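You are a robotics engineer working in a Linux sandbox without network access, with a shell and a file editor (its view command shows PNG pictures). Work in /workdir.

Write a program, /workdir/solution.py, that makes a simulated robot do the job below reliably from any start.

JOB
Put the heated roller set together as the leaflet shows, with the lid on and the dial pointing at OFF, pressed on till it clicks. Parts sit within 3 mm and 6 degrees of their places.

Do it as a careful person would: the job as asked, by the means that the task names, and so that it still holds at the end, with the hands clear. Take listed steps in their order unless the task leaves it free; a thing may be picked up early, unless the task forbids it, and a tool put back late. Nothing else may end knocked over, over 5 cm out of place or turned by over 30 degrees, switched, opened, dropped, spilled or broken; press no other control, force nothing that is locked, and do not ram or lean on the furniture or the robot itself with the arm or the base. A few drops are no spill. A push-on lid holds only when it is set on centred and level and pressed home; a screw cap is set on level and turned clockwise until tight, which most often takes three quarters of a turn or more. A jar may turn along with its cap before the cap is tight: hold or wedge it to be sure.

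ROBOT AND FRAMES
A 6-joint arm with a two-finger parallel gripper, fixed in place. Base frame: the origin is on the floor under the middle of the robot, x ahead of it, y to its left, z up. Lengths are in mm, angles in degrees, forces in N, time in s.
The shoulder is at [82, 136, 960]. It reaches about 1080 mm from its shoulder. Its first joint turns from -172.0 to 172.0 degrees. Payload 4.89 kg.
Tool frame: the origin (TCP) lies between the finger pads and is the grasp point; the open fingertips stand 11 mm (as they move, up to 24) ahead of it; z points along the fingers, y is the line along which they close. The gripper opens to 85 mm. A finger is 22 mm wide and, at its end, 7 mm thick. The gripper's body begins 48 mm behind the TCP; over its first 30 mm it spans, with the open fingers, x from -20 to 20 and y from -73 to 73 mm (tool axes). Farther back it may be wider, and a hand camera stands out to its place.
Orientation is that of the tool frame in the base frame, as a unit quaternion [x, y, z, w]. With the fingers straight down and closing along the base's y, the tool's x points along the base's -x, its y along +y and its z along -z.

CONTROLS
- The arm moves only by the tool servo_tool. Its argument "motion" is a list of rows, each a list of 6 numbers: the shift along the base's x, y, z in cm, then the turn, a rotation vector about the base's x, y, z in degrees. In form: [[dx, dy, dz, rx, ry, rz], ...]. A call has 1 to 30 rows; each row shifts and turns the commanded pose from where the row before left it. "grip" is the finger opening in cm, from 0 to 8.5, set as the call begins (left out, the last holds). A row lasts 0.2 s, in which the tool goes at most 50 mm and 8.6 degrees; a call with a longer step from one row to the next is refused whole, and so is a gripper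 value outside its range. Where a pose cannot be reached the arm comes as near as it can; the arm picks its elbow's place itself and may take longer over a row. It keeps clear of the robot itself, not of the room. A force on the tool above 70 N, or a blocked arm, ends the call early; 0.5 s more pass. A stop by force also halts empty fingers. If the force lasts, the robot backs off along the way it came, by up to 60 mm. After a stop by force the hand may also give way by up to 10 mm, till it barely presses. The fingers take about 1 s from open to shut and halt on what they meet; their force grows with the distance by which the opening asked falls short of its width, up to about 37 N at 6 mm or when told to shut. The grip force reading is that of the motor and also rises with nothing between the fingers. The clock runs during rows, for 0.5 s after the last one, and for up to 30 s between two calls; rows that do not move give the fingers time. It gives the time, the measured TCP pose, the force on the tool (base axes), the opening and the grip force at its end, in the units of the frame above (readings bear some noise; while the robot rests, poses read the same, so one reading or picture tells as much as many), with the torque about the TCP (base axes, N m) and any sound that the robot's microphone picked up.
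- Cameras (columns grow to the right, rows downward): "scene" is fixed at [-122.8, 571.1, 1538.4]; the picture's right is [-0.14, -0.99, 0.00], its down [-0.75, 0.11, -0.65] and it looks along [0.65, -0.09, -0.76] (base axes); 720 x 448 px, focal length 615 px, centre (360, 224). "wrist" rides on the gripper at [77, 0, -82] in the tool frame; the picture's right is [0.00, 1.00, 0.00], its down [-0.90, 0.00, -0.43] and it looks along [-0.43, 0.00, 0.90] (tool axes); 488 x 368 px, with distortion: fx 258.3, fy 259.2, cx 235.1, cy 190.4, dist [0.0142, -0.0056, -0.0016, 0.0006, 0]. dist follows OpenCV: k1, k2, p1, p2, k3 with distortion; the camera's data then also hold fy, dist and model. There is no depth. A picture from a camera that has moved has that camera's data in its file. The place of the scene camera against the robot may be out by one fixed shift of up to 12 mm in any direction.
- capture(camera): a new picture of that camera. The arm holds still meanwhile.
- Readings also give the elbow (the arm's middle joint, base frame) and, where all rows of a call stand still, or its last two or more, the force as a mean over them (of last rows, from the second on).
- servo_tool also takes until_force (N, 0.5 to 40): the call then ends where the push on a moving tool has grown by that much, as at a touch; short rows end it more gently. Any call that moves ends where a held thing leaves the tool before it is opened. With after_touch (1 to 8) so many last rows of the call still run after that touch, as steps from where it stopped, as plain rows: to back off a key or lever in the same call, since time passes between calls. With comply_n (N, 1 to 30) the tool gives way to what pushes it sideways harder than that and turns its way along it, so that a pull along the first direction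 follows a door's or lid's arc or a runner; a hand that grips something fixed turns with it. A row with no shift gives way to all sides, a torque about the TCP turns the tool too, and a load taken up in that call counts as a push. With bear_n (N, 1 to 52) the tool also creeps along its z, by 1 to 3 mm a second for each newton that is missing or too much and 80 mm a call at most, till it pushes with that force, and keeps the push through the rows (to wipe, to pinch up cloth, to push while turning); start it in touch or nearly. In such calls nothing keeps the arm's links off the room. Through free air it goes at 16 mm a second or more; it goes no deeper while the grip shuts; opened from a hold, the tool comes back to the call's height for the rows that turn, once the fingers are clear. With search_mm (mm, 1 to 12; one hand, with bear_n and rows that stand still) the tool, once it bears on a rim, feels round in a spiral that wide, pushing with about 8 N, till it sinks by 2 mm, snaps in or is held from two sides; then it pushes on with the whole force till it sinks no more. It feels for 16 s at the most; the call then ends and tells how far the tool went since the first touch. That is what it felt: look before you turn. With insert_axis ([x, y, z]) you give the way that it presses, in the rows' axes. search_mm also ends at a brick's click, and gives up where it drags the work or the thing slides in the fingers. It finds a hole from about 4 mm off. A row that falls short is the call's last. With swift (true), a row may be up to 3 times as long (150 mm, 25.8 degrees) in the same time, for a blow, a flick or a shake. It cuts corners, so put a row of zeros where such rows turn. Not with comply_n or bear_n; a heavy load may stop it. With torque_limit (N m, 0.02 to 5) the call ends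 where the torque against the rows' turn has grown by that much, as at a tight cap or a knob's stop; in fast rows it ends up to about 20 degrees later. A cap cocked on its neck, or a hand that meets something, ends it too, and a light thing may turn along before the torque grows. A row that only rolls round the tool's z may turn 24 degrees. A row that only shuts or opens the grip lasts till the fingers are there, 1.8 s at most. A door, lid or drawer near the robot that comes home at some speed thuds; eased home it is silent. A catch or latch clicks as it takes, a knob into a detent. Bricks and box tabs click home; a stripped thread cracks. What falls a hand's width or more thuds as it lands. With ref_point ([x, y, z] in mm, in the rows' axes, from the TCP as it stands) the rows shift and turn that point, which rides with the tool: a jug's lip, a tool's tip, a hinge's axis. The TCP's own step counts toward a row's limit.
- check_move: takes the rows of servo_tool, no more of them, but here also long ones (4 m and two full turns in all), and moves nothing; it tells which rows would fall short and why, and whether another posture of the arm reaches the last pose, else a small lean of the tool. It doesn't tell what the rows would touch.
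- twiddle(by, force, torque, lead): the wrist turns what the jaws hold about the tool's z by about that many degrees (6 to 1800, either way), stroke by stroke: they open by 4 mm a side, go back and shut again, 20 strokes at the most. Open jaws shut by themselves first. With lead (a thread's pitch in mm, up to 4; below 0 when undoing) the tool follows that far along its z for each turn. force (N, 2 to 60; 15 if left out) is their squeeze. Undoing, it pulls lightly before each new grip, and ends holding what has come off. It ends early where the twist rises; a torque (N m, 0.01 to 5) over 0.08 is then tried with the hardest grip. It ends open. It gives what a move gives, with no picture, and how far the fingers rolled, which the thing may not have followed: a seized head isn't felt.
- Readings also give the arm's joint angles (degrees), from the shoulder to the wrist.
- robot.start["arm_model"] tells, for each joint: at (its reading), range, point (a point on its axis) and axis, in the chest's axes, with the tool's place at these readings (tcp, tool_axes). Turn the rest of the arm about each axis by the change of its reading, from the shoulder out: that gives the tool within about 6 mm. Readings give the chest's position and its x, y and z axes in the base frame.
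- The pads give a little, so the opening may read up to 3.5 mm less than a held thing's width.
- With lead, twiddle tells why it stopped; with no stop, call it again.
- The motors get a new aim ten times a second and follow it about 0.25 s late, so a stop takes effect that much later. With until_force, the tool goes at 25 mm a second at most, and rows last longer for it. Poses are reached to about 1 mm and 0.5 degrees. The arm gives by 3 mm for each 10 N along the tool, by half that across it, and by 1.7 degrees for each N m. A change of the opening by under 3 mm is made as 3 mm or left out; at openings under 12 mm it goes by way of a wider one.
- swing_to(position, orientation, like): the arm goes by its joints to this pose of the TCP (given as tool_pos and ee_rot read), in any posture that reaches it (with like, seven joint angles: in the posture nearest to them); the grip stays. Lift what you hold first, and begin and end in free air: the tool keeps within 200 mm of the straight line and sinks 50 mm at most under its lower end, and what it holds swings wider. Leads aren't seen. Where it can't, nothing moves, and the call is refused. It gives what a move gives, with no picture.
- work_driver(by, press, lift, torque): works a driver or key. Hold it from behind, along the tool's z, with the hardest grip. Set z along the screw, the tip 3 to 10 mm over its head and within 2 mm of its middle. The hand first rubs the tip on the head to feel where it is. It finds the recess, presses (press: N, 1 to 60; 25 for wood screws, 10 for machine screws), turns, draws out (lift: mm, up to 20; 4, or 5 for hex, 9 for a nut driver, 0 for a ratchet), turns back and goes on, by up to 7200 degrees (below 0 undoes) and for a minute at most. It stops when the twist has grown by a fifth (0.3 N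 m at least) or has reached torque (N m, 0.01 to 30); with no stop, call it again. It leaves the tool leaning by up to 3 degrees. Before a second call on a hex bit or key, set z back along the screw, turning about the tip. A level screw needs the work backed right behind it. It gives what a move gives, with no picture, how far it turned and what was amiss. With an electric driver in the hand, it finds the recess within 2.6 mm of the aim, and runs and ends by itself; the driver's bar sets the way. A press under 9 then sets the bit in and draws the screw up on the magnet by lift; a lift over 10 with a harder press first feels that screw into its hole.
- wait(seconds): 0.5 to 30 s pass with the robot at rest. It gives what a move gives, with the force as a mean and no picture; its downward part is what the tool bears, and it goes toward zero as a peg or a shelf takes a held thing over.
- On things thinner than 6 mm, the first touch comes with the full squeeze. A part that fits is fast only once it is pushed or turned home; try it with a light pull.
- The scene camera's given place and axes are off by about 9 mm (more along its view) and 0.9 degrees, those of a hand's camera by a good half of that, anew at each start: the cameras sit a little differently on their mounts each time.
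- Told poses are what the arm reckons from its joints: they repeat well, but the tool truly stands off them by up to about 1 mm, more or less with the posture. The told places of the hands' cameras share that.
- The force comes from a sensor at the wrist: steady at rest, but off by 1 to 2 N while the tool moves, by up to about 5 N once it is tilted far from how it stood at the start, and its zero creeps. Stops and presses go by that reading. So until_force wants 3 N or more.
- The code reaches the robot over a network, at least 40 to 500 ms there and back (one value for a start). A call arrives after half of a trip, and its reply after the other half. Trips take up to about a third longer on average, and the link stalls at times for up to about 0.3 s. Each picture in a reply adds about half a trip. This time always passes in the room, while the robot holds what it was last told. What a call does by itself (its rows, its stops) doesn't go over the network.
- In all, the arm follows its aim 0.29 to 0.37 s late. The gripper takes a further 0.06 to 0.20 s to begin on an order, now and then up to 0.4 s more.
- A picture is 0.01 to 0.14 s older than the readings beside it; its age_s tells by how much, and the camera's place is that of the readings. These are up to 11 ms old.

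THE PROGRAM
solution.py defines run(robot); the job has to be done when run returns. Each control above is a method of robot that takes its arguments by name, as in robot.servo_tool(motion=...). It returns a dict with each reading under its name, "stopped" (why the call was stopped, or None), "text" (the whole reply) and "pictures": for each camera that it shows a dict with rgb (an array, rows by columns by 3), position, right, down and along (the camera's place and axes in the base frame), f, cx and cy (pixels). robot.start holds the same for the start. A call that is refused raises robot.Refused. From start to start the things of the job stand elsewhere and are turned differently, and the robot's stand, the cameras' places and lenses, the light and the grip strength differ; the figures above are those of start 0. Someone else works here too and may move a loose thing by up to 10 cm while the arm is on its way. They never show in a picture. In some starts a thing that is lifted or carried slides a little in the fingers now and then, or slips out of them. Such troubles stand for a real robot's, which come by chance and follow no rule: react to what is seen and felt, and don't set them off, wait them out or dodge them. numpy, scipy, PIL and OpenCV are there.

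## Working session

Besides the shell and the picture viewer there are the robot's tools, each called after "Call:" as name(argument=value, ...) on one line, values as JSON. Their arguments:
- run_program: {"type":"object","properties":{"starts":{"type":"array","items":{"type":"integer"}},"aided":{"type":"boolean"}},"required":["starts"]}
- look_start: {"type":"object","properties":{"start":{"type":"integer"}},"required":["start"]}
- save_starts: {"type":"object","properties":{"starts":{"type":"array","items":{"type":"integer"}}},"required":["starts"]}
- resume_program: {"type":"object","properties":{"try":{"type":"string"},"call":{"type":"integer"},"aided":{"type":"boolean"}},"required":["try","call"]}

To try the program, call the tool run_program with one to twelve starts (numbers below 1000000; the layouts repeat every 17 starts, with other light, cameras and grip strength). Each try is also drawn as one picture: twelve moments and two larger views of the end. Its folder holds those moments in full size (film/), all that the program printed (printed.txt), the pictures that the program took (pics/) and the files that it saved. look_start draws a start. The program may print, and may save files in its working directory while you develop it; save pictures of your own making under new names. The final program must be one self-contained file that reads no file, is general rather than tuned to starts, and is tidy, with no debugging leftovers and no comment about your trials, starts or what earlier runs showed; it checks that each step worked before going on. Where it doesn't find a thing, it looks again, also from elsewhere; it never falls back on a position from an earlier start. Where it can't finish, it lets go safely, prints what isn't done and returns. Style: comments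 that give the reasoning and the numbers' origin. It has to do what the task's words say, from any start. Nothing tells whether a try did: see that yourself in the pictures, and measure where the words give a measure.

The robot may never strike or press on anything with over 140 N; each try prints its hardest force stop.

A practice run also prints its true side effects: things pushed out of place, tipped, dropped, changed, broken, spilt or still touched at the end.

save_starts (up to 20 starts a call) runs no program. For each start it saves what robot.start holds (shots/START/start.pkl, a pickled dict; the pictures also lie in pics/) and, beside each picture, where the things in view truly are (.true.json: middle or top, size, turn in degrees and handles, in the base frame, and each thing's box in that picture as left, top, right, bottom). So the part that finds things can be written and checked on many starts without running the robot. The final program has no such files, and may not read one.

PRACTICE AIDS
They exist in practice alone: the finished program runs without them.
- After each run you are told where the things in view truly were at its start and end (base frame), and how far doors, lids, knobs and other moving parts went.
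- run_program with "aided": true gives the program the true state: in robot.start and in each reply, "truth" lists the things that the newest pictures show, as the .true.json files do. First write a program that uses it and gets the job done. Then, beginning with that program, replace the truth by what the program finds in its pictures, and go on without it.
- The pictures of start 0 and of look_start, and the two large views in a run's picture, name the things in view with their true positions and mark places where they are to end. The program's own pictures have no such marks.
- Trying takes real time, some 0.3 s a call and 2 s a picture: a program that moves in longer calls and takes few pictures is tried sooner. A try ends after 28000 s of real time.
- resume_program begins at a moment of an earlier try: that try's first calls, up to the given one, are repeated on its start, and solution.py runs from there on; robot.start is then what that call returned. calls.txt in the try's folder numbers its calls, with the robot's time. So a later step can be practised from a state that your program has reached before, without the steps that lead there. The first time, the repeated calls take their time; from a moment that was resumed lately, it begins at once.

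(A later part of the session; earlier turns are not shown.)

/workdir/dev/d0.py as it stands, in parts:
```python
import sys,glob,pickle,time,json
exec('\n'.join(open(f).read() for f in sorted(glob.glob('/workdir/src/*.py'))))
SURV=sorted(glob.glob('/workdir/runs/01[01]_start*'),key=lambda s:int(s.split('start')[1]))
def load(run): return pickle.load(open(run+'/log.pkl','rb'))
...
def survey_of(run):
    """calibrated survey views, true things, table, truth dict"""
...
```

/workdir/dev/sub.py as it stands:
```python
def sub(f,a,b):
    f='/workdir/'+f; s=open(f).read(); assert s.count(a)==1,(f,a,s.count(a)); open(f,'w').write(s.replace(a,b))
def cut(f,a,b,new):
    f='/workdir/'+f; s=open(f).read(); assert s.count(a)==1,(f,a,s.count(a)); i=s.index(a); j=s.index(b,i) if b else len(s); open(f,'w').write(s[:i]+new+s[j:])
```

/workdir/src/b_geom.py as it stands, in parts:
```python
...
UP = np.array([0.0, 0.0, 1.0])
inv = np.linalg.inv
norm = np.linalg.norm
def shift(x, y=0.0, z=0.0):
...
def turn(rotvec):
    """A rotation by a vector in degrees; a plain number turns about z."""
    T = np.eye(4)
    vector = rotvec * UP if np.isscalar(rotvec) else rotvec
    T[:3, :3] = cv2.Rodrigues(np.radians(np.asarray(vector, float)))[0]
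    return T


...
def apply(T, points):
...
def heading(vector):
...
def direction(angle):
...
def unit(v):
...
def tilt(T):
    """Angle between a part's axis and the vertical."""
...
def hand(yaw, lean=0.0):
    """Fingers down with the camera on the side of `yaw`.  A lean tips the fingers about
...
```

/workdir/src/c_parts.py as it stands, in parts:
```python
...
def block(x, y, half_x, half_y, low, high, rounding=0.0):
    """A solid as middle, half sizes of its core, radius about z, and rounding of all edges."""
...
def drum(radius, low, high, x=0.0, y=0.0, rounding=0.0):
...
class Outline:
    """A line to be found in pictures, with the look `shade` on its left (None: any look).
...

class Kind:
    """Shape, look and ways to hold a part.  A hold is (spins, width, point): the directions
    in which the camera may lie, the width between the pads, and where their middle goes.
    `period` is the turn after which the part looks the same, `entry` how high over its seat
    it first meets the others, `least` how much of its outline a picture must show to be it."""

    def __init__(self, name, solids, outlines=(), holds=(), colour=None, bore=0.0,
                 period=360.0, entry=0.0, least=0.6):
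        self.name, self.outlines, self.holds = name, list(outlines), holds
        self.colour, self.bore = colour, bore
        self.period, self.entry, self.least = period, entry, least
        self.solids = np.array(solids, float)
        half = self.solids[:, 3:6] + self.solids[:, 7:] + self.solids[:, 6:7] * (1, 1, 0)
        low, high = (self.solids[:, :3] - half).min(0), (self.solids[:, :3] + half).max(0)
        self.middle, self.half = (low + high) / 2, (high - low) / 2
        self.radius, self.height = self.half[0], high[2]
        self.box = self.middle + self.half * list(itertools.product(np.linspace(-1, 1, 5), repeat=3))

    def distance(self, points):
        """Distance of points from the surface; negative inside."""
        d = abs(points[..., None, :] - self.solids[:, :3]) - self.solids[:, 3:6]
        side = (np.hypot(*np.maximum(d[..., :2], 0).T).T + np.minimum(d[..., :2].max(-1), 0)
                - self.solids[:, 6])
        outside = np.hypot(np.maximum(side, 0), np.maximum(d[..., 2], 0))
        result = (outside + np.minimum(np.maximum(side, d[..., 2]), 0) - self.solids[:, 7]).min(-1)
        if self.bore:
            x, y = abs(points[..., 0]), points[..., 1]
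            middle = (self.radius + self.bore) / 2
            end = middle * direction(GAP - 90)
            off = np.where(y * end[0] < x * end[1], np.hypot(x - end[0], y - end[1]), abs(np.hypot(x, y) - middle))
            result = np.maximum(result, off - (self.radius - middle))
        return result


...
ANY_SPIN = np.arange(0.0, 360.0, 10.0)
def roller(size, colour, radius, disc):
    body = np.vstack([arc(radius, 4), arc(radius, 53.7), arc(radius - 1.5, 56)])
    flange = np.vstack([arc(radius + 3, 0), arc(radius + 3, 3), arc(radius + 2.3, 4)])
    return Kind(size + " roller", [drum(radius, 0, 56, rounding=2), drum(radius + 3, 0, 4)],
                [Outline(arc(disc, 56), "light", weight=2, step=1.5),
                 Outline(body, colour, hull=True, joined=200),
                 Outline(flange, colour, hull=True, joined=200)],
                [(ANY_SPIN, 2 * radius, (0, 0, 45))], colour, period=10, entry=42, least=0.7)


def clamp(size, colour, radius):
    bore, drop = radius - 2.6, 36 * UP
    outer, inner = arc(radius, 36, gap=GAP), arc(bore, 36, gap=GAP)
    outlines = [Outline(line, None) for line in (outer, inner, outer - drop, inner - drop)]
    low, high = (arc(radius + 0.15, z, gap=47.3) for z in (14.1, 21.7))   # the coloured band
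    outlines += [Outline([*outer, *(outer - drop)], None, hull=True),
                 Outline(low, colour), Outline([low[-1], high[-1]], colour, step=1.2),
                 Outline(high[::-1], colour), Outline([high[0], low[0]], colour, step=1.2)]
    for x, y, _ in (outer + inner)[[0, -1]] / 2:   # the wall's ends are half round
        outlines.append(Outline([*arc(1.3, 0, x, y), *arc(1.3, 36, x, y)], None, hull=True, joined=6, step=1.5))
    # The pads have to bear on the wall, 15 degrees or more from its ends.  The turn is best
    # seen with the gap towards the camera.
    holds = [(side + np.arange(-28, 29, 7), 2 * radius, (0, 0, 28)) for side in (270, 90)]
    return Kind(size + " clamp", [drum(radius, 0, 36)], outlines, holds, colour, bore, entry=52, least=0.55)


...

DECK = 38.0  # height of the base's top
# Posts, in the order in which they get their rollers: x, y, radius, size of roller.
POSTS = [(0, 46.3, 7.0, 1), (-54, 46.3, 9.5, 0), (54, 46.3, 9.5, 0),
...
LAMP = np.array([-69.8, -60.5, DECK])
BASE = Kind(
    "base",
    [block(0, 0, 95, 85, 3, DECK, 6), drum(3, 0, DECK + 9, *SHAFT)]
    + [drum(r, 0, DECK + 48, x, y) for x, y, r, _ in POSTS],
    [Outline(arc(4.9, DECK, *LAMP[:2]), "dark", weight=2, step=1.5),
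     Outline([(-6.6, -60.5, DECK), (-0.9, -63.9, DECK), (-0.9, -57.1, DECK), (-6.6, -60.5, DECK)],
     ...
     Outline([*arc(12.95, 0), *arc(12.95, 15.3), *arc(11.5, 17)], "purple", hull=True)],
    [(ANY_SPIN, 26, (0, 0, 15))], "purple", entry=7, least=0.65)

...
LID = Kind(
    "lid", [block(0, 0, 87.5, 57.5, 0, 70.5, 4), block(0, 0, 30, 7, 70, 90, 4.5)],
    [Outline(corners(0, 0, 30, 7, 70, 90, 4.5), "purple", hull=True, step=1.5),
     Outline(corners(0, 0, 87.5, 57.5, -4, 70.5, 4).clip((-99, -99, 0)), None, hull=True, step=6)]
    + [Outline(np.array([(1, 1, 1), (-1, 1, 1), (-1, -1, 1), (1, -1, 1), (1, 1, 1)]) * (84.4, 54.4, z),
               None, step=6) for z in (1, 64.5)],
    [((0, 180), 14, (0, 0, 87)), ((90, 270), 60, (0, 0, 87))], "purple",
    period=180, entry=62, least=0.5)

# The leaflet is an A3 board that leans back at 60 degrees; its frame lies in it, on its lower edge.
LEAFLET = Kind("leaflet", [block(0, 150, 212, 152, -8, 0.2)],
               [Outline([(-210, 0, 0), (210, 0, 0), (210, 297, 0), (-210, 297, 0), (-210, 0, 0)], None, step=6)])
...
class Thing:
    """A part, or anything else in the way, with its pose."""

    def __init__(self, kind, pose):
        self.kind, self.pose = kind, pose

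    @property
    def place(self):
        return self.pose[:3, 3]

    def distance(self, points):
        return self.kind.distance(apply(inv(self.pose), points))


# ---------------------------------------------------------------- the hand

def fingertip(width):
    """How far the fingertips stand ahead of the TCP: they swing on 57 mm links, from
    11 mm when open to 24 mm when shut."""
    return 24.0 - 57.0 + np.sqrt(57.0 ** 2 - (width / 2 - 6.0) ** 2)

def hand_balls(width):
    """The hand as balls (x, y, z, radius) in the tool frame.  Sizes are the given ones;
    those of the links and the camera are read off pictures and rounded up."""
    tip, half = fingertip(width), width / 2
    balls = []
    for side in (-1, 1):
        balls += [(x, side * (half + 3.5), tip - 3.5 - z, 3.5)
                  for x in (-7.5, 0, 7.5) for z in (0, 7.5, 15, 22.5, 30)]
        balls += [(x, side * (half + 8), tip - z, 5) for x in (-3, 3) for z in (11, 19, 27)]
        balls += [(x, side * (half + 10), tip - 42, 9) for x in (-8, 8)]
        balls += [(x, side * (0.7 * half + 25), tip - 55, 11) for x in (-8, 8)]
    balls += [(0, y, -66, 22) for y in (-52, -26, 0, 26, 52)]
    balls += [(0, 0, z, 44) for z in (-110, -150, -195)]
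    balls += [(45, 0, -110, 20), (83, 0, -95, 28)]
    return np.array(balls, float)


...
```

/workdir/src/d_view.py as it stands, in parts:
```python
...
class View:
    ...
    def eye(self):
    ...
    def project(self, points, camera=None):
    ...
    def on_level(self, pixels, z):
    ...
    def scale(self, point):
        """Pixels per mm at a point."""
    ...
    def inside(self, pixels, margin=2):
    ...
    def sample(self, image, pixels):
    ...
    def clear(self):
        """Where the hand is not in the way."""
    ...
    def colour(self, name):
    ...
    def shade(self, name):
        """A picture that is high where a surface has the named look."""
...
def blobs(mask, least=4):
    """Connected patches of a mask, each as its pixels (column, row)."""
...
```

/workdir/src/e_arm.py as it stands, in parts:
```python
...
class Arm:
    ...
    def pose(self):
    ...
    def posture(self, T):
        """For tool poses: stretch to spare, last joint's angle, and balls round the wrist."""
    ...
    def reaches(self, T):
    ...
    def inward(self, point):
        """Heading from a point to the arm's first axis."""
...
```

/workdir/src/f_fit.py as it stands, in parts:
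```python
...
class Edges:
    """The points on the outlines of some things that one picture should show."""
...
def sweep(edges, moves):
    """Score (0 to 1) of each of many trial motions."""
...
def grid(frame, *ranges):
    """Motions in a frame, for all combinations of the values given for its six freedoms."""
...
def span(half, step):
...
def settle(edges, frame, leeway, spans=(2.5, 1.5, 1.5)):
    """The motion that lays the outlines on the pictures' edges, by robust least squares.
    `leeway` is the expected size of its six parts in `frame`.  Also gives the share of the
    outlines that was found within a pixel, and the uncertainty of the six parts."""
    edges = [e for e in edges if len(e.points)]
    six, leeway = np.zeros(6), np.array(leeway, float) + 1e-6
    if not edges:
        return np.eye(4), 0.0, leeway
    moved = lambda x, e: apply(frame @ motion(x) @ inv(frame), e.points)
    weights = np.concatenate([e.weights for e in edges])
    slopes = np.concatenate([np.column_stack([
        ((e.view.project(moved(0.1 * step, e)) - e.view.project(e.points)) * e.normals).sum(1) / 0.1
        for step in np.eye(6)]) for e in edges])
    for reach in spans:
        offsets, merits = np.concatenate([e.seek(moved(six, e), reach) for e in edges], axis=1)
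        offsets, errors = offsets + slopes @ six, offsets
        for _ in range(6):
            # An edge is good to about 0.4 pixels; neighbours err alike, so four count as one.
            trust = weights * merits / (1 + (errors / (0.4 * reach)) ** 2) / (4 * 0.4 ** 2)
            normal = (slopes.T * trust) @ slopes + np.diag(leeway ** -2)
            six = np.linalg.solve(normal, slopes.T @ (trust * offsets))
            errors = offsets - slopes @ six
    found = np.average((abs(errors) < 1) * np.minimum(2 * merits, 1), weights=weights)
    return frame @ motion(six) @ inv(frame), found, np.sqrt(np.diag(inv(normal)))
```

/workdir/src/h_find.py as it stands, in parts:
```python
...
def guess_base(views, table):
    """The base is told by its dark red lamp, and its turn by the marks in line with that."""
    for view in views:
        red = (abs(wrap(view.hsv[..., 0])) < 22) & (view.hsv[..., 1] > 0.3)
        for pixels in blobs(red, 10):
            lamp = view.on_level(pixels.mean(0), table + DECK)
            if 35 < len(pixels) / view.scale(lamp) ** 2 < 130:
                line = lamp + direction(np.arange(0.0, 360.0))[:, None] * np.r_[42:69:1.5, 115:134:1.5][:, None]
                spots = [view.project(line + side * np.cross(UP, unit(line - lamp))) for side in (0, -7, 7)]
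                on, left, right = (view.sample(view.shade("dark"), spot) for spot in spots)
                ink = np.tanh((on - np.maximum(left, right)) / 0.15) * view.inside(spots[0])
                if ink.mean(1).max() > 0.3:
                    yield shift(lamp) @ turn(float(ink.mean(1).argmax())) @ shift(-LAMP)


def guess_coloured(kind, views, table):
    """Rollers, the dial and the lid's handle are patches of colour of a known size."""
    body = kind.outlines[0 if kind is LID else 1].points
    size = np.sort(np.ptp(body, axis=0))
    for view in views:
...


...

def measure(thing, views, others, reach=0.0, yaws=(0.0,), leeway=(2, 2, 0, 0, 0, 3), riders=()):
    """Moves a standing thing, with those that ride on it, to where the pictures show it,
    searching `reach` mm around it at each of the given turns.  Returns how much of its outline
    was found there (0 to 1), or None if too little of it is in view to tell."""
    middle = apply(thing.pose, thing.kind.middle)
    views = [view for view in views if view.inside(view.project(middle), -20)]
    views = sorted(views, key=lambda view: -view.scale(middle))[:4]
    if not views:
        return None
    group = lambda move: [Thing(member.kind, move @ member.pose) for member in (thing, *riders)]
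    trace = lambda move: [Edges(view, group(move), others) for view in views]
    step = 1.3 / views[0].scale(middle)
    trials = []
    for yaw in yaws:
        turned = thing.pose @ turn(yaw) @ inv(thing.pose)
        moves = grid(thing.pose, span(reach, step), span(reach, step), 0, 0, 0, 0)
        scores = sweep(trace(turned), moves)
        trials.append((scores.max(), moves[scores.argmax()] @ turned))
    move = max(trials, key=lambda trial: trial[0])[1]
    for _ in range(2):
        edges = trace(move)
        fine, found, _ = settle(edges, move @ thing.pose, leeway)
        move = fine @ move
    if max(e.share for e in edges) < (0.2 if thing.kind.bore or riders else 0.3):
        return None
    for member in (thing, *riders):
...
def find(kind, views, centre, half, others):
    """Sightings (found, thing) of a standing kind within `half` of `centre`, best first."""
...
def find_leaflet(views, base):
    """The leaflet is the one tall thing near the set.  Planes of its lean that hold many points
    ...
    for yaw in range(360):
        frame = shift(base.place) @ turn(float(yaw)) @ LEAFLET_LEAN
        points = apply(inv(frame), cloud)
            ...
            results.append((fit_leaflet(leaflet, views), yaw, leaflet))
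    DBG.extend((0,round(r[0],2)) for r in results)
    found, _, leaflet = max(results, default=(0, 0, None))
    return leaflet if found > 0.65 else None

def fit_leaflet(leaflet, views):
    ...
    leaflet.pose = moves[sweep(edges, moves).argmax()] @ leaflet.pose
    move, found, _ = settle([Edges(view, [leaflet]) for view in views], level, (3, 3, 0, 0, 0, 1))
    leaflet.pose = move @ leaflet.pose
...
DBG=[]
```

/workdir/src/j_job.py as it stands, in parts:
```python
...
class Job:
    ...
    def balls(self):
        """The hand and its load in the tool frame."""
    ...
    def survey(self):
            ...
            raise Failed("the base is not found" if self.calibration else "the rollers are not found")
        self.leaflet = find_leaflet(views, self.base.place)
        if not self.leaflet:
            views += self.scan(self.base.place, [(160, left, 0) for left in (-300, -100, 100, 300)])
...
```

```bash
cd /workdir && python - <<'E'
exec(open('/workdir/dev/sub.py').read())
cut('src/c_parts.py','LEAFLET = Kind','LEAFLET_LEAN','''LEAFLET = Kind("leaflet", [block(0, 152, 212, 156, -8, 1)],
               [Outline([(-210, 7, 0), (210, 7, 0), (210, 304, 0), (-210, 304, 0), (-210, 7, 0)], None, step=6)])
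''')
sub('src/h_find.py',"found > 0.65 else None","found > 0.6 else None")
cut('src/h_find.py',"        red = (abs(wrap","                line = lamp",'''        # Redder than the surroundings, whatever the colour of the light; the lamp is 75 square mm.
        light = np.log(view.rgb + 15)
        red = light[..., 0] - light[..., 1:].mean(-1)
        for pixels in blobs(red - cv2.blur(red, (25, 25)) > 0.18, 6):
            lamp = view.on_level(pixels.mean(0), table + DECK)
            if 25 < len(pixels) / view.scale(lamp) ** 2 < 200:
''')
sub('src/h_find.py','''(view.sample(view.shade("dark"), spot) for spot in spots)''','''(view.sample(-light[..., 1], spot) for spot in spots)''')
sub('src/j_job.py',"find_leaflet(views, self.base.place)\n        if","find_leaflet(views, self.base)\n        if")
sub('src/j_job.py',"find_leaflet(views, self.base.place)","find_leaflet(views, self.base)")
E
cat > dev/t_base.py <<'E'
exec(open('/workdir/dev/d0.py').read())
for run in SURV+sorted(glob.glob('runs/01[35]_start*')):
    vs,th,z,ts=survey_of(run); b=[t for t in th if t.kind is BASE][0]; t0=time.time()
    g=[list(guess_base([v],z)) for v in vs]
    good=lambda p: norm((p[:3,3]-b.place)[:2])<15 and p[:3,0]@b.pose[:3,0]>.99
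    r=find(BASE,vs,np.array([*b.place[:2],z]),600,[])
    print(run[-11:],' '.join('%d/%d'%(sum(map(good,x)),len(x)) for x in g),[(round(float(f),2),good(t.pose)) for f,t in r],'%.1fs'%(time.time()-t0))
E
python dev/t_base.py | sed 's/np.//g'; python dev/t_leaf.py | sed 's/array//; s/(0, //g; s/)//g' | awk 'NR%4==0'
```

```text
/011_start0 1/3 1/3 1/5 0/1 0/2 0/5 0/2 [(0.88, True_)] 4.9s
/010_start1 1/5 0/2 1/5 1/1 0/0 1/3 0/6 [(0.94, True_)] 4.3s
/011_start2 1/4 0/1 1/3 1/1 0/1 1/2 0/2 [(0.86, True_)] 3.2s
/011_start3 1/2 1/3 1/6 1/2 0/3 0/4 0/3 [(0.9, True_)] 5.2s
/011_start4 1/3 1/3 1/1 0/1 0/0 0/2 0/1 [(0.85, True_)] 2.3s
/011_start5 1/2 0/1 1/2 1/1 0/4 1/4 0/4 [(0.94, True_)] 3.5s
/011_start6 1/4 1/4 0/2 0/1 0/0 1/6 1/5 [(0.88, True_)] 4.6s
/011_start7 1/5 0/1 1/1 1/3 0/0 1/4 0/1 [(0.91, True_)] 3.3s
/011_start8 1/8 0/5 1/2 1/2 0/1 1/7 0/8 [(0.92, True_)] 6.5s
/011_start9 1/2 0/2 1/3 1/1 1/1 1/4 1/3 [(0.94, True_)] 3.0s
011_start10 1/7 1/2 1/6 1/2 0/0 0/1 0/3 [(0.97, True_)] 5.1s
011_start11 1/6 1/2 1/3 1/2 0/1 1/4 0/7 [(0.94, True_)] 4.9s
011_start13 0/5 0/4 1/8 1/1 1/3 1/6 1/7 [(0.93, True_)] 6.6s
010_start16 1/3 0/1 1/6 1/2 1/6 1/3 1/5 [(0.92, True_)] 3.9s
/013_start0 1/5 1/5 1/6 0/1 0/4 1/3 1/3 [(0.86, True_)] 6.0s
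/013_start1 1/5 0/2 1/4 1/3 0/1 1/7 0/4 [(0.94, True_)] 5.1s
/013_start2 1/5 0/2 1/4 1/2 1/2 1/4 0/4 [(0.88, True_)] 5.3s
/013_start3 1/2 1/1 1/3 1/2 0/3 0/3 0/5 [(0.9, True_)] 4.1s
/013_start4 1/5 1/5 1/4 0/2 1/4 1/3 1/2 [(0.9, True_)] 5.0s
/013_start5 1/1 0/0 1/2 1/1 0/2 1/1 0/5 [(0.94, True_)] 2.6s
/015_start1 1/3 0/2 1/5 1/2 0/1 1/5 0/6 [(0.93, True_)] 5.1s
015_start10 1/6 0/5 1/5 1/2 1/3 1/3 0/0 [(0.91, True_)] 4.5s
015_start11 1/7 0/5 0/3 1/1 1/2 1/5 0/1 [(0.9, True_)] 5.4s
015_start12 1/4 0/4 1/4 1/5 0/1 1/5 0/4 [(0.92, True_)] 6.5s
/015_start6 1/2 0/5 0/1 0/1 1/2 1/3 0/0 [(0.9, True_)] 2.3s
/015_start7 1/4 0/3 0/3 1/2 1/4 1/2 0/1 [(0.89, True_)] 3.9s
/015_start8 1/8 0/6 1/5 1/2 1/2 1/9 0/3 [(0.91, True_)] 7.4s
/015_start9 1/3 0/3 0/8 1/3 1/4 1/3 0/4 [(0.89, True_)] 6.1s
/011_start3 [0.0, 0.0, 0.0, 0.0, 0.0, 0.0] None 1.0s
/011_start7 [0.0, 0.0, 0.0, 0.0, 0.0, 0.0] None 0.8s
011_start11 [0.0, 0.0, 0.0, 0.0, 0.0, 0.0] None 0.9s
/013_start1 [0.0, 0.0, 0.0, 0.0, 0.0, 0.0] None 0.8s
/013_start5 [0.0, 0.0, 0.0, 0.0, 0.0, 0.0] None 0.8s
015_start12 [0.0, 0.0, 0.0, 0.0, 0.0, 0.0] None 0.8s
/015_start9 [0.0, 0.0, 0.0, 0.0, 0.0, 0.0] None 0.9s
```

```bash
cd /workdir && python - <<'E'
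exec(open('/workdir/dev/sub.py').read())
sub('src/c_parts.py',"212, 156, -8, 1)","212, 156, -8, 0)")
cut('src/h_find.py',"                if ink.mean(1).max() > 0.3:","\n\ndef guess_coloured",'''                yaw = ink.mean(1).argmax()
                # Beside the marks, the deck is plain.
                plain = np.median(abs(left - right)[yaw]) < 0.12 and np.std(np.minimum(left, right)[yaw]) < 0.15
                if ink[yaw].mean() > 0.3 and plain:
                    yield shift(lamp) @ turn(float(yaw)) @ shift(-LAMP)
''')
E
python dev/t_base.py | sed 's/np.//g'; python dev/t_leaf.py | sed 's/array//; s/(0, //g; s/)//g' | awk 'NR%4==0'
```

```text
/011_start0 1/2 1/1 1/2 0/0 0/2 0/2 0/2 [(0.88, True_)] 2.3s
/010_start1 1/3 0/0 1/4 1/1 0/0 1/2 0/3 [(0.94, True_)] 2.8s
/011_start2 1/2 0/1 1/2 1/1 0/0 1/1 0/2 [(0.86, True_)] 1.8s
/011_start3 1/2 1/2 1/3 1/2 0/3 0/1 0/1 [(0.9, True_)] 3.2s
/011_start4 1/2 1/2 1/1 0/0 0/0 0/2 0/1 [(0.85, True_)] 1.6s
/011_start5 1/2 0/0 1/1 1/1 0/0 1/3 0/0 [(0.94, True_)] 1.2s
/011_start6 0/1 1/3 0/1 0/1 0/0 1/1 1/3 [(0.88, True_)] 2.0s
/011_start7 1/4 0/1 1/1 1/1 0/0 1/3 0/1 [(0.91, True_)] 2.0s
/011_start8 1/4 0/3 1/1 1/2 0/0 1/2 0/3 [(0.92, True_)] 2.8s
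/011_start9 1/1 0/2 1/1 1/1 1/1 1/2 1/2 [(0.94, True_)] 1.4s
011_start10 1/5 1/1 1/4 1/2 0/0 0/0 0/2 [(0.97, True_)] 3.3s
011_start11 1/2 1/2 1/1 1/2 0/1 1/2 0/2 [(0.94, True_)] 2.5s
011_start13 0/1 0/1 1/4 1/1 1/2 1/3 1/4 [(0.93, True_)] 3.2s
010_start16 1/1 0/1 1/4 1/1 1/2 1/1 1/3 [(0.92, True_)] 2.1s
/013_start0 1/2 1/2 1/3 0/0 0/2 1/2 1/1 [(0.86, True_)] 2.2s
/013_start1 1/3 0/0 1/3 1/3 0/0 1/3 0/1 [(0.94, True_)] 1.9s
/013_start2 1/3 0/0 1/2 1/1 1/1 1/1 0/1 [(0.88, True_)] 1.9s
/013_start3 1/1 1/1 1/2 1/1 0/2 0/1 0/3 [(0.9, True_)] 2.4s
/013_start4 1/1 1/2 1/2 0/0 1/2 1/2 1/1 [(0.9, True_)] 1.8s
/013_start5 1/1 0/0 1/1 1/1 0/0 1/1 0/0 [(0.94, True_)] 0.7s
/015_start1 1/2 0/0 1/3 1/1 0/0 1/4 0/1 [(0.93, True_)] 2.3s
015_start10 1/5 0/0 1/3 1/2 1/1 1/2 0/0 [(0.91, True_)] 3.0s
015_start11 1/2 0/1 0/1 1/1 1/1 1/3 0/1 [(0.9, True_)] 2.4s
015_start12 1/3 0/3 1/2 1/2 0/0 1/2 0/2 [(0.92, True_)] 3.2s
/015_start6 0/1 0/1 0/1 0/0 1/2 1/1 0/0 [(0.9, True_)] 1.6s
/015_start7 1/4 0/1 0/1 1/2 1/2 1/1 0/1 [(0.89, True_)] 2.6s
/015_start8 1/4 0/1 1/3 1/2 1/2 1/4 0/1 [(0.91, True_)] 3.7s
/015_start9 1/2 0/2 0/6 1/1 1/2 1/2 0/2 [(0.89, True_)] 4.0s
/011_start3 [0.99, 0.4, 0.29, 0.47, 0.26, 0.3] (([   0.57, -101.3 ,   -0.  ], '0.2' 1.3s
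/011_start7 [0.98, 0.39, 0.42, 0.22, 0.25, 0.36] (([  -0.35, -100.73,   -0.  ], '-0.5' 1.3s
011_start11 [0.95, 0.31, 0.38, 0.28, 0.28, 0.31] (([  -0.62, -100.68,   -0.  ], '-0.5' 1.6s
/013_start1 [0.99, 0.46, 0.36, 0.36, 0.3, 0.26] (([  -1.02, -100.61,   -0.  ], '-0.2' 1.4s
/013_start5 [1.0, 0.27, 0.31, 0.34, 0.21, 0.27] (([   1.07, -100.95,   -0.  ], '0.2' 1.3s
015_start12 [0.99, 0.48, 0.57, 0.33, 0.23, 0.27] (([   0.54, -100.65,   -0.  ], '-0.1' 1.4s
/015_start9 [0.98, 0.47, 0.54, 0.4, 0.31, 0.26] (([  -0.23, -101.23,   -0.  ], '-0.6' 1.5s
```

```bash
cd /workdir && cp -r src /tmp/src_bak1 && python - <<'E'
exec(open('/workdir/dev/sub.py').read())
# ---- parts
cut('src/c_parts.py','class Kind:','        self.solids = np.array','''class Kind:
    """Shape, look and ways to hold a part.

    holds   (spins, width, point), best first: the directions in which the camera may lie, the
            width between the pads, and where their middle goes
    core    (frame, radius, length) of the cylinder that bears the colour
    period  the turn after which the part looks the same
    entry   how high over its seat it first meets the other parts
    least   how much of its outline a picture must show for it to count as found
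    """

    def __init__(self, name, solids, outlines=(), holds=(), colour=None, core=None, bore=0.0,
                 period=360.0, entry=0.0, least=0.6):
        self.name, self.outlines, self.holds = name, list(outlines), holds
        self.colour, self.core, self.bore = colour, core, bore
        self.period, self.entry, self.least = period, entry, least
''')
sub('src/c_parts.py',"        self.radius, self.height = self.half[0], high[2]\n","        self.radius, self.height, self.round = self.half[0], high[2], bool(self.solids[0, 6])\n")
sub('src/c_parts.py',"[(ANY_SPIN, 2 * radius, (0, 0, 45))], colour, period=10, entry=42, least=0.7)","[(ANY_SPIN, 2 * radius, (0, 0, 45))], colour, (shift(0, 0, 28), radius, 52),\n                period=10, entry=42, least=0.7)")
cut('src/c_parts.py',"    # The pads have to bear on the wall","\n\nROLLERS",'''    # The pads bear best on the wall, 15 degrees or more from its ends, and the turn is best seen
    # with the gap towards the camera.  At need one pad bears on an end, within the friction's cone.
    holds = [(side + np.arange(-28, 29, 7), 2 * radius, (0, 0, 28)) for side in (270, 90)]
    holds.append((np.add.outer([20, 125, 200, 305], np.arange(0, 36, 7)).ravel(), 2 * radius - 0.8, (0, 0, 28)))
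    return Kind(size + " clamp", [drum(radius, 0, 36)], outlines, holds, colour, (shift(0, 0, 18), radius, 3),
                bore, entry=52, least=0.55)
''')
sub('src/c_parts.py','''[(ANY_SPIN, 26, (0, 0, 15))], "purple", entry=7''','''[(ANY_SPIN, 26, (0, 0, 15))], "purple", (shift(0, 0, 8.5), 13, 14), entry=7''')
sub('src/c_parts.py','''((90, 270), 60, (0, 0, 87))], "purple",
    period=180''','''((90, 270), 60, (0, 0, 87))],
    "purple", (shift(0, 0, 80) @ turn([0, 90, 0]), 8, 54), period=180''')
sub('src/c_parts.py','''    def distance(self, points):
        return self.kind.distance(apply(inv(self.pose), points))
''','''    @property
    def middle(self):
        return apply(self.pose, self.kind.middle)

    @property
    def upright(self):
        return tilt(self.pose) < 4

    def distance(self, points):
        return self.kind.distance(apply(inv(self.pose), points))

    def surface(self):
        return apply(self.pose, np.vstack([outline.points for outline in self.kind.outlines]))
''')
sub('src/c_parts.py',"        balls += [(x, side * (half + 8), tip - z, 5)","        balls += [(x, side * (half + 3.5), tip - 1, 1) for x in (-10, 10)]\n        balls += [(x, side * (half + 8), tip - z, 5)")
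# ---- finding
cut('src/h_find.py',"                yaw = ink.mean(1).argmax()","\n\ndef guess_coloured",'''                if ink.mean(1).max() > 0.3:
                    yield shift(lamp) @ turn(float(ink.mean(1).argmax())) @ shift(-LAMP)
''')
cut('src/h_find.py',"def measure(","    if max(e.share",'''def measure(thing, views, others, reach=0.0, yaws=(0.0,), leeway=(2, 2, 0, 0, 0, 3), riders=()):
    """Moves a thing, with those that ride on it, to where the pictures show it, searching `reach`
    mm around it at each of the given turns about the vertical.  Returns how much of its outline
    was found there (0 to 1), or None if too little of it is in view to tell."""
    views = closest(views, thing.middle)
    if not views:
        return None
    group = lambda move: [Thing(member.kind, move @ member.pose) for member in (thing, *riders)]
    trace = lambda move: [Edges(view, group(move), others) for view in views]
    frame, step = shift(thing.middle), 1.3 / views[0].scale(thing.middle)
    moves = grid(frame, span(reach, step), span(reach, step), 0, 0, 0, 0)
    trials = []
    for turned in grid(frame, 0, 0, 0, 0, 0, yaws):
        scores = sweep(trace(turned), moves)
        trials.append((scores.max(), moves[scores.argmax()] @ turned))
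    move = max(trials, key=lambda trial: trial[0])[1]
    for _ in range(2):
        edges = trace(move)
        fine, found = settle(edges, move @ frame, leeway)
        move = fine @ move
''')
sub('src/h_find.py',"def measure(",'''def closest(views, point, count=4):
    views = [view for view in views if view.inside(view.project(point), -20)]
    return sorted(views, key=lambda view: -view.scale(point))[:count]


def measure(''')
sub('src/h_find.py',"    DBG.extend((0,round(r[0],2)) for r in results)\n","")
sub('src/h_find.py',"DBG=[]\n","")
sub('src/h_find.py',"found > 0.6 else None","found > 0.7 else None")
sub('src/f_fit.py','''outlines that was found within a pixel, and the uncertainty of the six parts."""''','''outlines that was found within a pixel."""''')
sub('src/f_fit.py',"return np.eye(4), 0.0, leeway","return np.eye(4), 0.0")
sub('src/f_fit.py',", found, np.sqrt(np.diag(inv(normal)))",", found")
import glob
for f in glob.glob('/workdir/src/*.py'):
    s=open(f).read(); open(f,'w').write(s.replace("move, found, _ = settle","move, found = settle"))
E
cat > src/h_tumble.py <<'E'
# ---------------------------------------------------------------- finding parts that have fallen

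def stray_colour(view, colour, others):
    """Where a picture shows a colour that none of the known things accounts for."""
    mask = view.colour(colour).astype(np.uint8)
    for thing in others:
        if thing.kind is LEAFLET or thing.kind.colour == colour:
            points = thing.surface() if thing.kind is not LID else apply(thing.pose, LID.outlines[0].points)
            hull = cv2.convexHull(view.project(points).clip(-3000, 3000).astype(np.int32))
            cv2.fillConvexPoly(mask, hull, 0)
            cv2.polylines(mask, [hull], True, 0, 5)
    return mask > 0


def stray_spots(kind, views, others, table):
    """Rough places of patches that have a part's colour and could be part of it by their size."""
    _, radius, length = kind.core
    whole = 2 * radius * (length + 8)
    for view in views:
        rim = ~ndimage.binary_erosion(view.clear(), iterations=3)
        mask = ndimage.binary_closing(stray_colour(view, kind.colour, others), iterations=2)
        for pixels in blobs(mask, 8):
            place = view.on_level(pixels.mean(0), table + radius)
            if 0.06 < len(pixels) / view.scale(place) ** 2 / whole < 3 and not rim[tuple(pixels.T[::-1])].any():
                yield place


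def guess_cores(kind, views, spot, others, table):
    """Poses of a part's coloured cylinder that put most of its skin on that colour in all views.
    Places are tried on a 3 mm lattice up to 100 mm over the table, axes 12 degrees apart."""
    _, radius, length = kind.core
    cell, pad = 3.0, int(np.hypot(radius, length / 2) / 3 + 1)
    size = np.array([25, 25, 33])
    corner = np.array([*(spot[:2] - 12 * cell), table + 6]) - pad * cell
    lattice = corner + cell * np.moveaxis(np.indices(size + 2 * pad), 0, -1)
    volumes = []
    for view in views:
        mask = stray_colour(view, kind.colour, others).astype(np.float32)
        pixels = view.project(lattice)
        volumes.append(view.sample(cv2.GaussianBlur(mask, (0, 0), 1.5), pixels) * view.inside(pixels))
    rounds = direction(np.arange(0.0, 360.0, 22.5))
    normals = np.tile(rounds, (3, 1))
    skin = np.vstack([(radius - 0.5) * rounds + z * UP for z in (-length / 2, 0, length / 2)])
    trials = []
    for slope in range(0, 91, 15):
        for yaw in np.linspace(0, 360, max(int(30 * direction(slope)[1]), 1), endpoint=False):
            axes = turn(yaw) @ turn([0, slope, 0])
            steps = np.round(apply(axes, skin) / cell).astype(int) + pad
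            score, count = 0, 0
            for view, volume in zip(views, volumes):
                for x, y, z in steps[apply(axes, normals) @ unit(view.eye - spot) > 0.15]:
                    score, count = score + volume[x:x + size[0], y:y + size[1], z:z + size[2]], count + 1
            if count:
                score = ndimage.uniform_filter(score / count, 2) + score / count
                at = np.array(np.unravel_index(score.argmax(), size))
                trials.append((score.max(), shift(corner + cell * (at + pad)) @ axes))
    poses = []
    for score, pose in sorted(trials, key=lambda trial: -trial[0]):
        if score > 0.3 and all(abs(pose[:3, 2] @ other[:3, 2]) < 0.94 for other in poses):
            poses.append(pose)
    return poses[:4]


def fit_freely(thing, views, others, spans):
    """Fits all six freedoms, reaching less far each time.  Gives the share of the outline that was
    found, and the length of outline in view."""
    for reach in spans:
        edges = [Edges(view, [thing], others) for view in views]
        move, found = settle(edges, shift(thing.middle), (6, 6, 6, 10, 10, 10), (reach, reach))
        thing.pose = move @ thing.pose
    return found, sum(e.weights.sum() for e in edges)


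def find_fallen(kind, views, spot, others, table):
    """A part near a spot, in any pose, from close pictures of several sides; or None."""
    views = closest(views, spot)
    trials = []
    for core in guess_cores(kind, views, spot, others, table):
        for flip in (0, 180)[:1 if kind.bore or kind is LID else 2]:
            spun = [Thing(kind, core @ turn([flip, 0, 0]) @ turn(spin) @ inv(kind.core[0]))
                    for spin in np.arange(0.0, 360.0 if kind.period > 10 else 1, 20.0)]
            # The spin shows only in fine lines, so the rest is fitted roughly for each.
            for part in spun:
                found, seen = fit_freely(part, views, others, (5, 3))
                trials.append(((found - 0.3) * seen, part))
    results = []
    for _, part in sorted(trials, key=lambda trial: -trial[0])[:6]:
        found, seen = fit_freely(part, views, others, (4, 2.5, 1.5, 1.5))
        points = part.surface()
        # It lies neither in the table nor in another thing.
        sunk = min(points[:, 2].min() - table, *(other.distance(points).min() for other in others if other.kind is not LID))
        if found > 0.9 * kind.least and sunk > -4:
            results.append(((found - 0.4) * seen, found, part))
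    if not results:
        return None
    _, part.found, part = max(results, key=lambda result: result[0])
    if kind.bore and tilt(part.pose) > 90:
        part.pose = part.pose @ OTHER_END
    if part.upright:
        part.pose = shift(part.place) @ turn(heading(part.pose[:3, 0]))
    return part
E
cat > src/i_plan.py <<'E'
# ---------------------------------------------------------------- choosing a grasp

# By how much the fingers are wider than a part to come round it, and to let go of it between
# its neighbours; the opening changes by no less than 3 mm.
OPEN, RELEASE = 20.0, 6.0


def pinch(point, width, spin, lean, back=0.0):
    """The tool's pose that has the pads' middle, 11 mm from their tip, `back` short of a point."""
    return shift(point) @ hand(spin, lean) @ shift(0, 0, 11 - back - fingertip(width))


def grasps_of(kind, hold, tumbling):
    """Poses of the tool in a part's frame.  A leaning pad reaches lower with its corner and is set
    higher by as much.  A round part that is to be turned over is held at its middle."""
    spins, width, point = hold
    if tumbling and kind.round:
        return np.array([pinch(kind.middle + higher * UP, width, spin, lean, back) for spin in spins
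                         for lean in range(-150, 151, 15) for back in (0, 6, 12) for higher in (0, 4)])
    return np.array([pinch(point + 11 * (abs(direction(lean)).sum() - 1) * UP, width, spin, lean)
                     for spin in spins for lean in range(-60, 61, 10)])


def gaps(arm, poses, balls, things, table):
    """For each tool pose, the free space between hand or wrist and the table, then each thing."""
    points = np.einsum("mij,nj->mni", poses[:, :3, :3], balls[:, :3]) + poses[:, None, :3, 3]
    points = np.concatenate([points, arm.posture(poses)[2]], 1)
    radii = np.concatenate([balls[:, 3], np.full(4, 65.0)])
    return np.stack([(distance - radii).min(-1) for distance in
                     (points[..., 2] - table, *(thing.distance(points) for thing in things))], -1)


def effort(arm, poses, balls, things, table, lift):
    """How bad each tool pose is: infinite where it or the way up from it is out of reach, or
    where the hand touches something; else growing as room and reach get tight, and as the
    fingers lean or close askew."""
    cost = np.full(len(poses), np.inf)
    lean, skew = np.degrees([np.arccos(-poses[:, 2, 2].clip(-1, 1)), np.arcsin(abs(poses[:, 2, 1]).clip(0, 1))])
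    ok = (lean < 66) & (skew < 35) & arm.reaches(poses) & arm.reaches(shift(0, 0, lift) @ poses)
    if ok.any():
        spare, roll, _ = arm.posture(poses[ok])
        near = [thing for thing in things if thing.distance(poses[ok, :3, 3]).min() < 350]
        room = gaps(arm, poses[ok], balls, near, table)
        tight = (np.maximum(10 - room, 0) ** 2).sum(-1) / 10 + np.maximum(30 - spare, 0) / 10
        cost[ok] = np.where(room.min(-1) > 0.5, tight + abs(roll) / 90 + lean[ok] / 10 + skew[ok] / 3, np.inf)
    return cost


class Plan:
    """The best grasp that serves both to take a part and to set it down at one of the targets.
    `extras` is what each target costs afterwards."""

    def __init__(self, arm, part, targets, others, table, extras=0.0):
        kind, targets = part.kind, np.array(targets)
        self.cost, self.seats = np.inf, False
        if not len(targets):
            return
        # On the table a part may leave at a slant; off or onto a post it goes straight.
        lift = lambda pose: kind.entry + 12 if pose[2, 3] > table + DECK else 10
        for rank, hold in enumerate(kind.holds):
            width = hold[1]
            grasps = grasps_of(kind, hold, not part.upright or tilt(targets[0]) > 45)
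            wide, narrow = hand_balls(width + OPEN), hand_balls(width + RELEASE)
            take = 15 * rank + effort(arm, part.pose @ grasps, np.vstack([wide, narrow]), [part, *others],
                                      table, lift(part.pose))
            for i in np.argsort(take):
                if take[i] >= self.cost:
                    break
                cost = take[i] + extras + effort(arm, targets @ grasps[i], narrow, others, table, lift(targets[0]))
                if cost.min() < self.cost:
                    self.cost, self.target = cost.min(), targets[cost.argmin()]
                    self.grasp, self.width = grasps[i], width


def stops(kind, turns, spots, others, table):
    """The poses, of those given turns, in which a part can rest on spots of the table."""
    poses = []
    for spot, turned in itertools.product(spots, turns):
        stop = Thing(kind, turned)
        pose = shift(*(spot - stop.middle)[:2], table - stop.surface()[:, 2].min()) @ turned
        if all(other.distance(apply(pose, kind.box)).min() > 10 for other in others):
            poses.append(pose)
    return poses


def route(arm, part, seat, others, table, spots):
    """The next move of a part.  It goes to its seat if it stands and one grasp serves both ends.
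    Else it is stood on a free spot of the table; and if the hand cannot do that at once, it is
    first laid down there with its top towards the robot."""
    kind = part.kind
    seats = [seat @ turn(yaw) for yaw in np.arange(0.0, 360.0, kind.period)]
    if part.upright:
        plan = Plan(arm, part, seats, others, table)
        plan.seats = plan.cost < np.inf
        if plan.seats:
            return plan
    standing = stops(kind, [turn(yaw) for yaw in np.arange(0.0, 360.0, 30.0)], spots, others, table)
    if part.upright:
        extras = [Plan(arm, Thing(kind, stop), seats, others, table).cost for stop in standing]
        return Plan(arm, part, standing, others, table, np.array(extras))
    plan = Plan(arm, part, standing, others, table)
    if plan.cost == np.inf and kind.bore:
        part.pose = part.pose @ OTHER_END
        plan = Plan(arm, part, standing, others, table)
    if plan.cost == np.inf and kind.round:
        lying = [turn(arm.inward(part.place) + yaw) @ turn([0, 90, 0]) @ turn(spin) for yaw in (-40, 0, 40)
                 for spin in ((90, 270) if kind.bore else range(0, 360, 20))]
        plan = Plan(arm, part, stops(kind, lying, spots, others, table), others, table)
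    return plan
E
python - <<'E'
exec(open('/workdir/dev/sub.py').read())
sub('src/c_parts.py','''
DECK = 38.0''','''OTHER_END = shift(0, 0, 36) @ turn([0, 180, 0])   # a clamp is the same either way up

DECK = 38.0''')
sub('src/b_geom.py',"vector = rotvec * UP if np.isscalar(rotvec) else rotvec","vector = rotvec * UP if np.ndim(rotvec) == 0 else rotvec")
E
cat > dev/t_fall.py <<'E'
exec(open('/workdir/dev/d0.py').read())
L=load('runs/013_start3')['log']
for i,l in enumerate(L): print(i,l['name'],[(t['name'][:12],t['centre'],t['tilt']) for t in l['truth'] if t['tilt']>5 and 'leaf' not in t['name']])
E
python dev/t_fall.py | tail -16 | cut -c1-170
```

```text
9 guard hold []
10 guard put []
11 guard seated []
12 medium roller take []
13 medium roller take [('large roller', [441.0, -479.0, 757.0], 90), ('medium heate', [407.0, -412.0, 756.0], 93)]
14 medium roller look_at [('large roller', [441.0, -479.0, 757.0], 90), ('medium heate', [407.0, -412.0, 756.0], 93)]
15 medium roller look_at [('large roller', [441.0, -479.0, 757.0], 90), ('medium heate', [407.0, -412.0, 756.0], 93)]
16 medium roller look_at [('large roller', [441.0, -479.0, 757.0], 90), ('medium heate', [407.0, -412.0, 756.0], 93)]
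17 medium roller look_at [('large roller', [441.0, -479.0, 757.0], 90), ('medium heate', [407.0, -412.0, 756.0], 93)]
18 medium roller look_at [('large roller', [441.0, -479.0, 757.0], 90), ('medium heate', [407.0, -412.0, 756.0], 93)]
19 medium roller look_at [('large roller', [441.0, -479.0, 757.0], 90), ('medium heate', [407.0, -412.0, 756.0], 93)]
20 medium roller look_at [('large roller', [441.0, -479.0, 757.0], 90), ('medium heate', [407.0, -412.0, 756.0], 93)]
21 medium roller look_at [('large roller', [441.0, -479.0, 757.0], 90), ('medium heate', [407.0, -412.0, 756.0], 93)]
22 medium roller look_at [('large roller', [441.0, -479.0, 757.0], 90), ('medium heate', [407.0, -412.0, 756.0], 93)]
23 medium roller look_at [('large roller', [441.0, -479.0, 757.0], 90), ('medium heate', [407.0, -412.0, 756.0], 93)]
24 medium roller look_at [('large roller', [441.0, -479.0, 757.0], 90), ('medium heate', [407.0, -412.0, 756.0], 93)]
```

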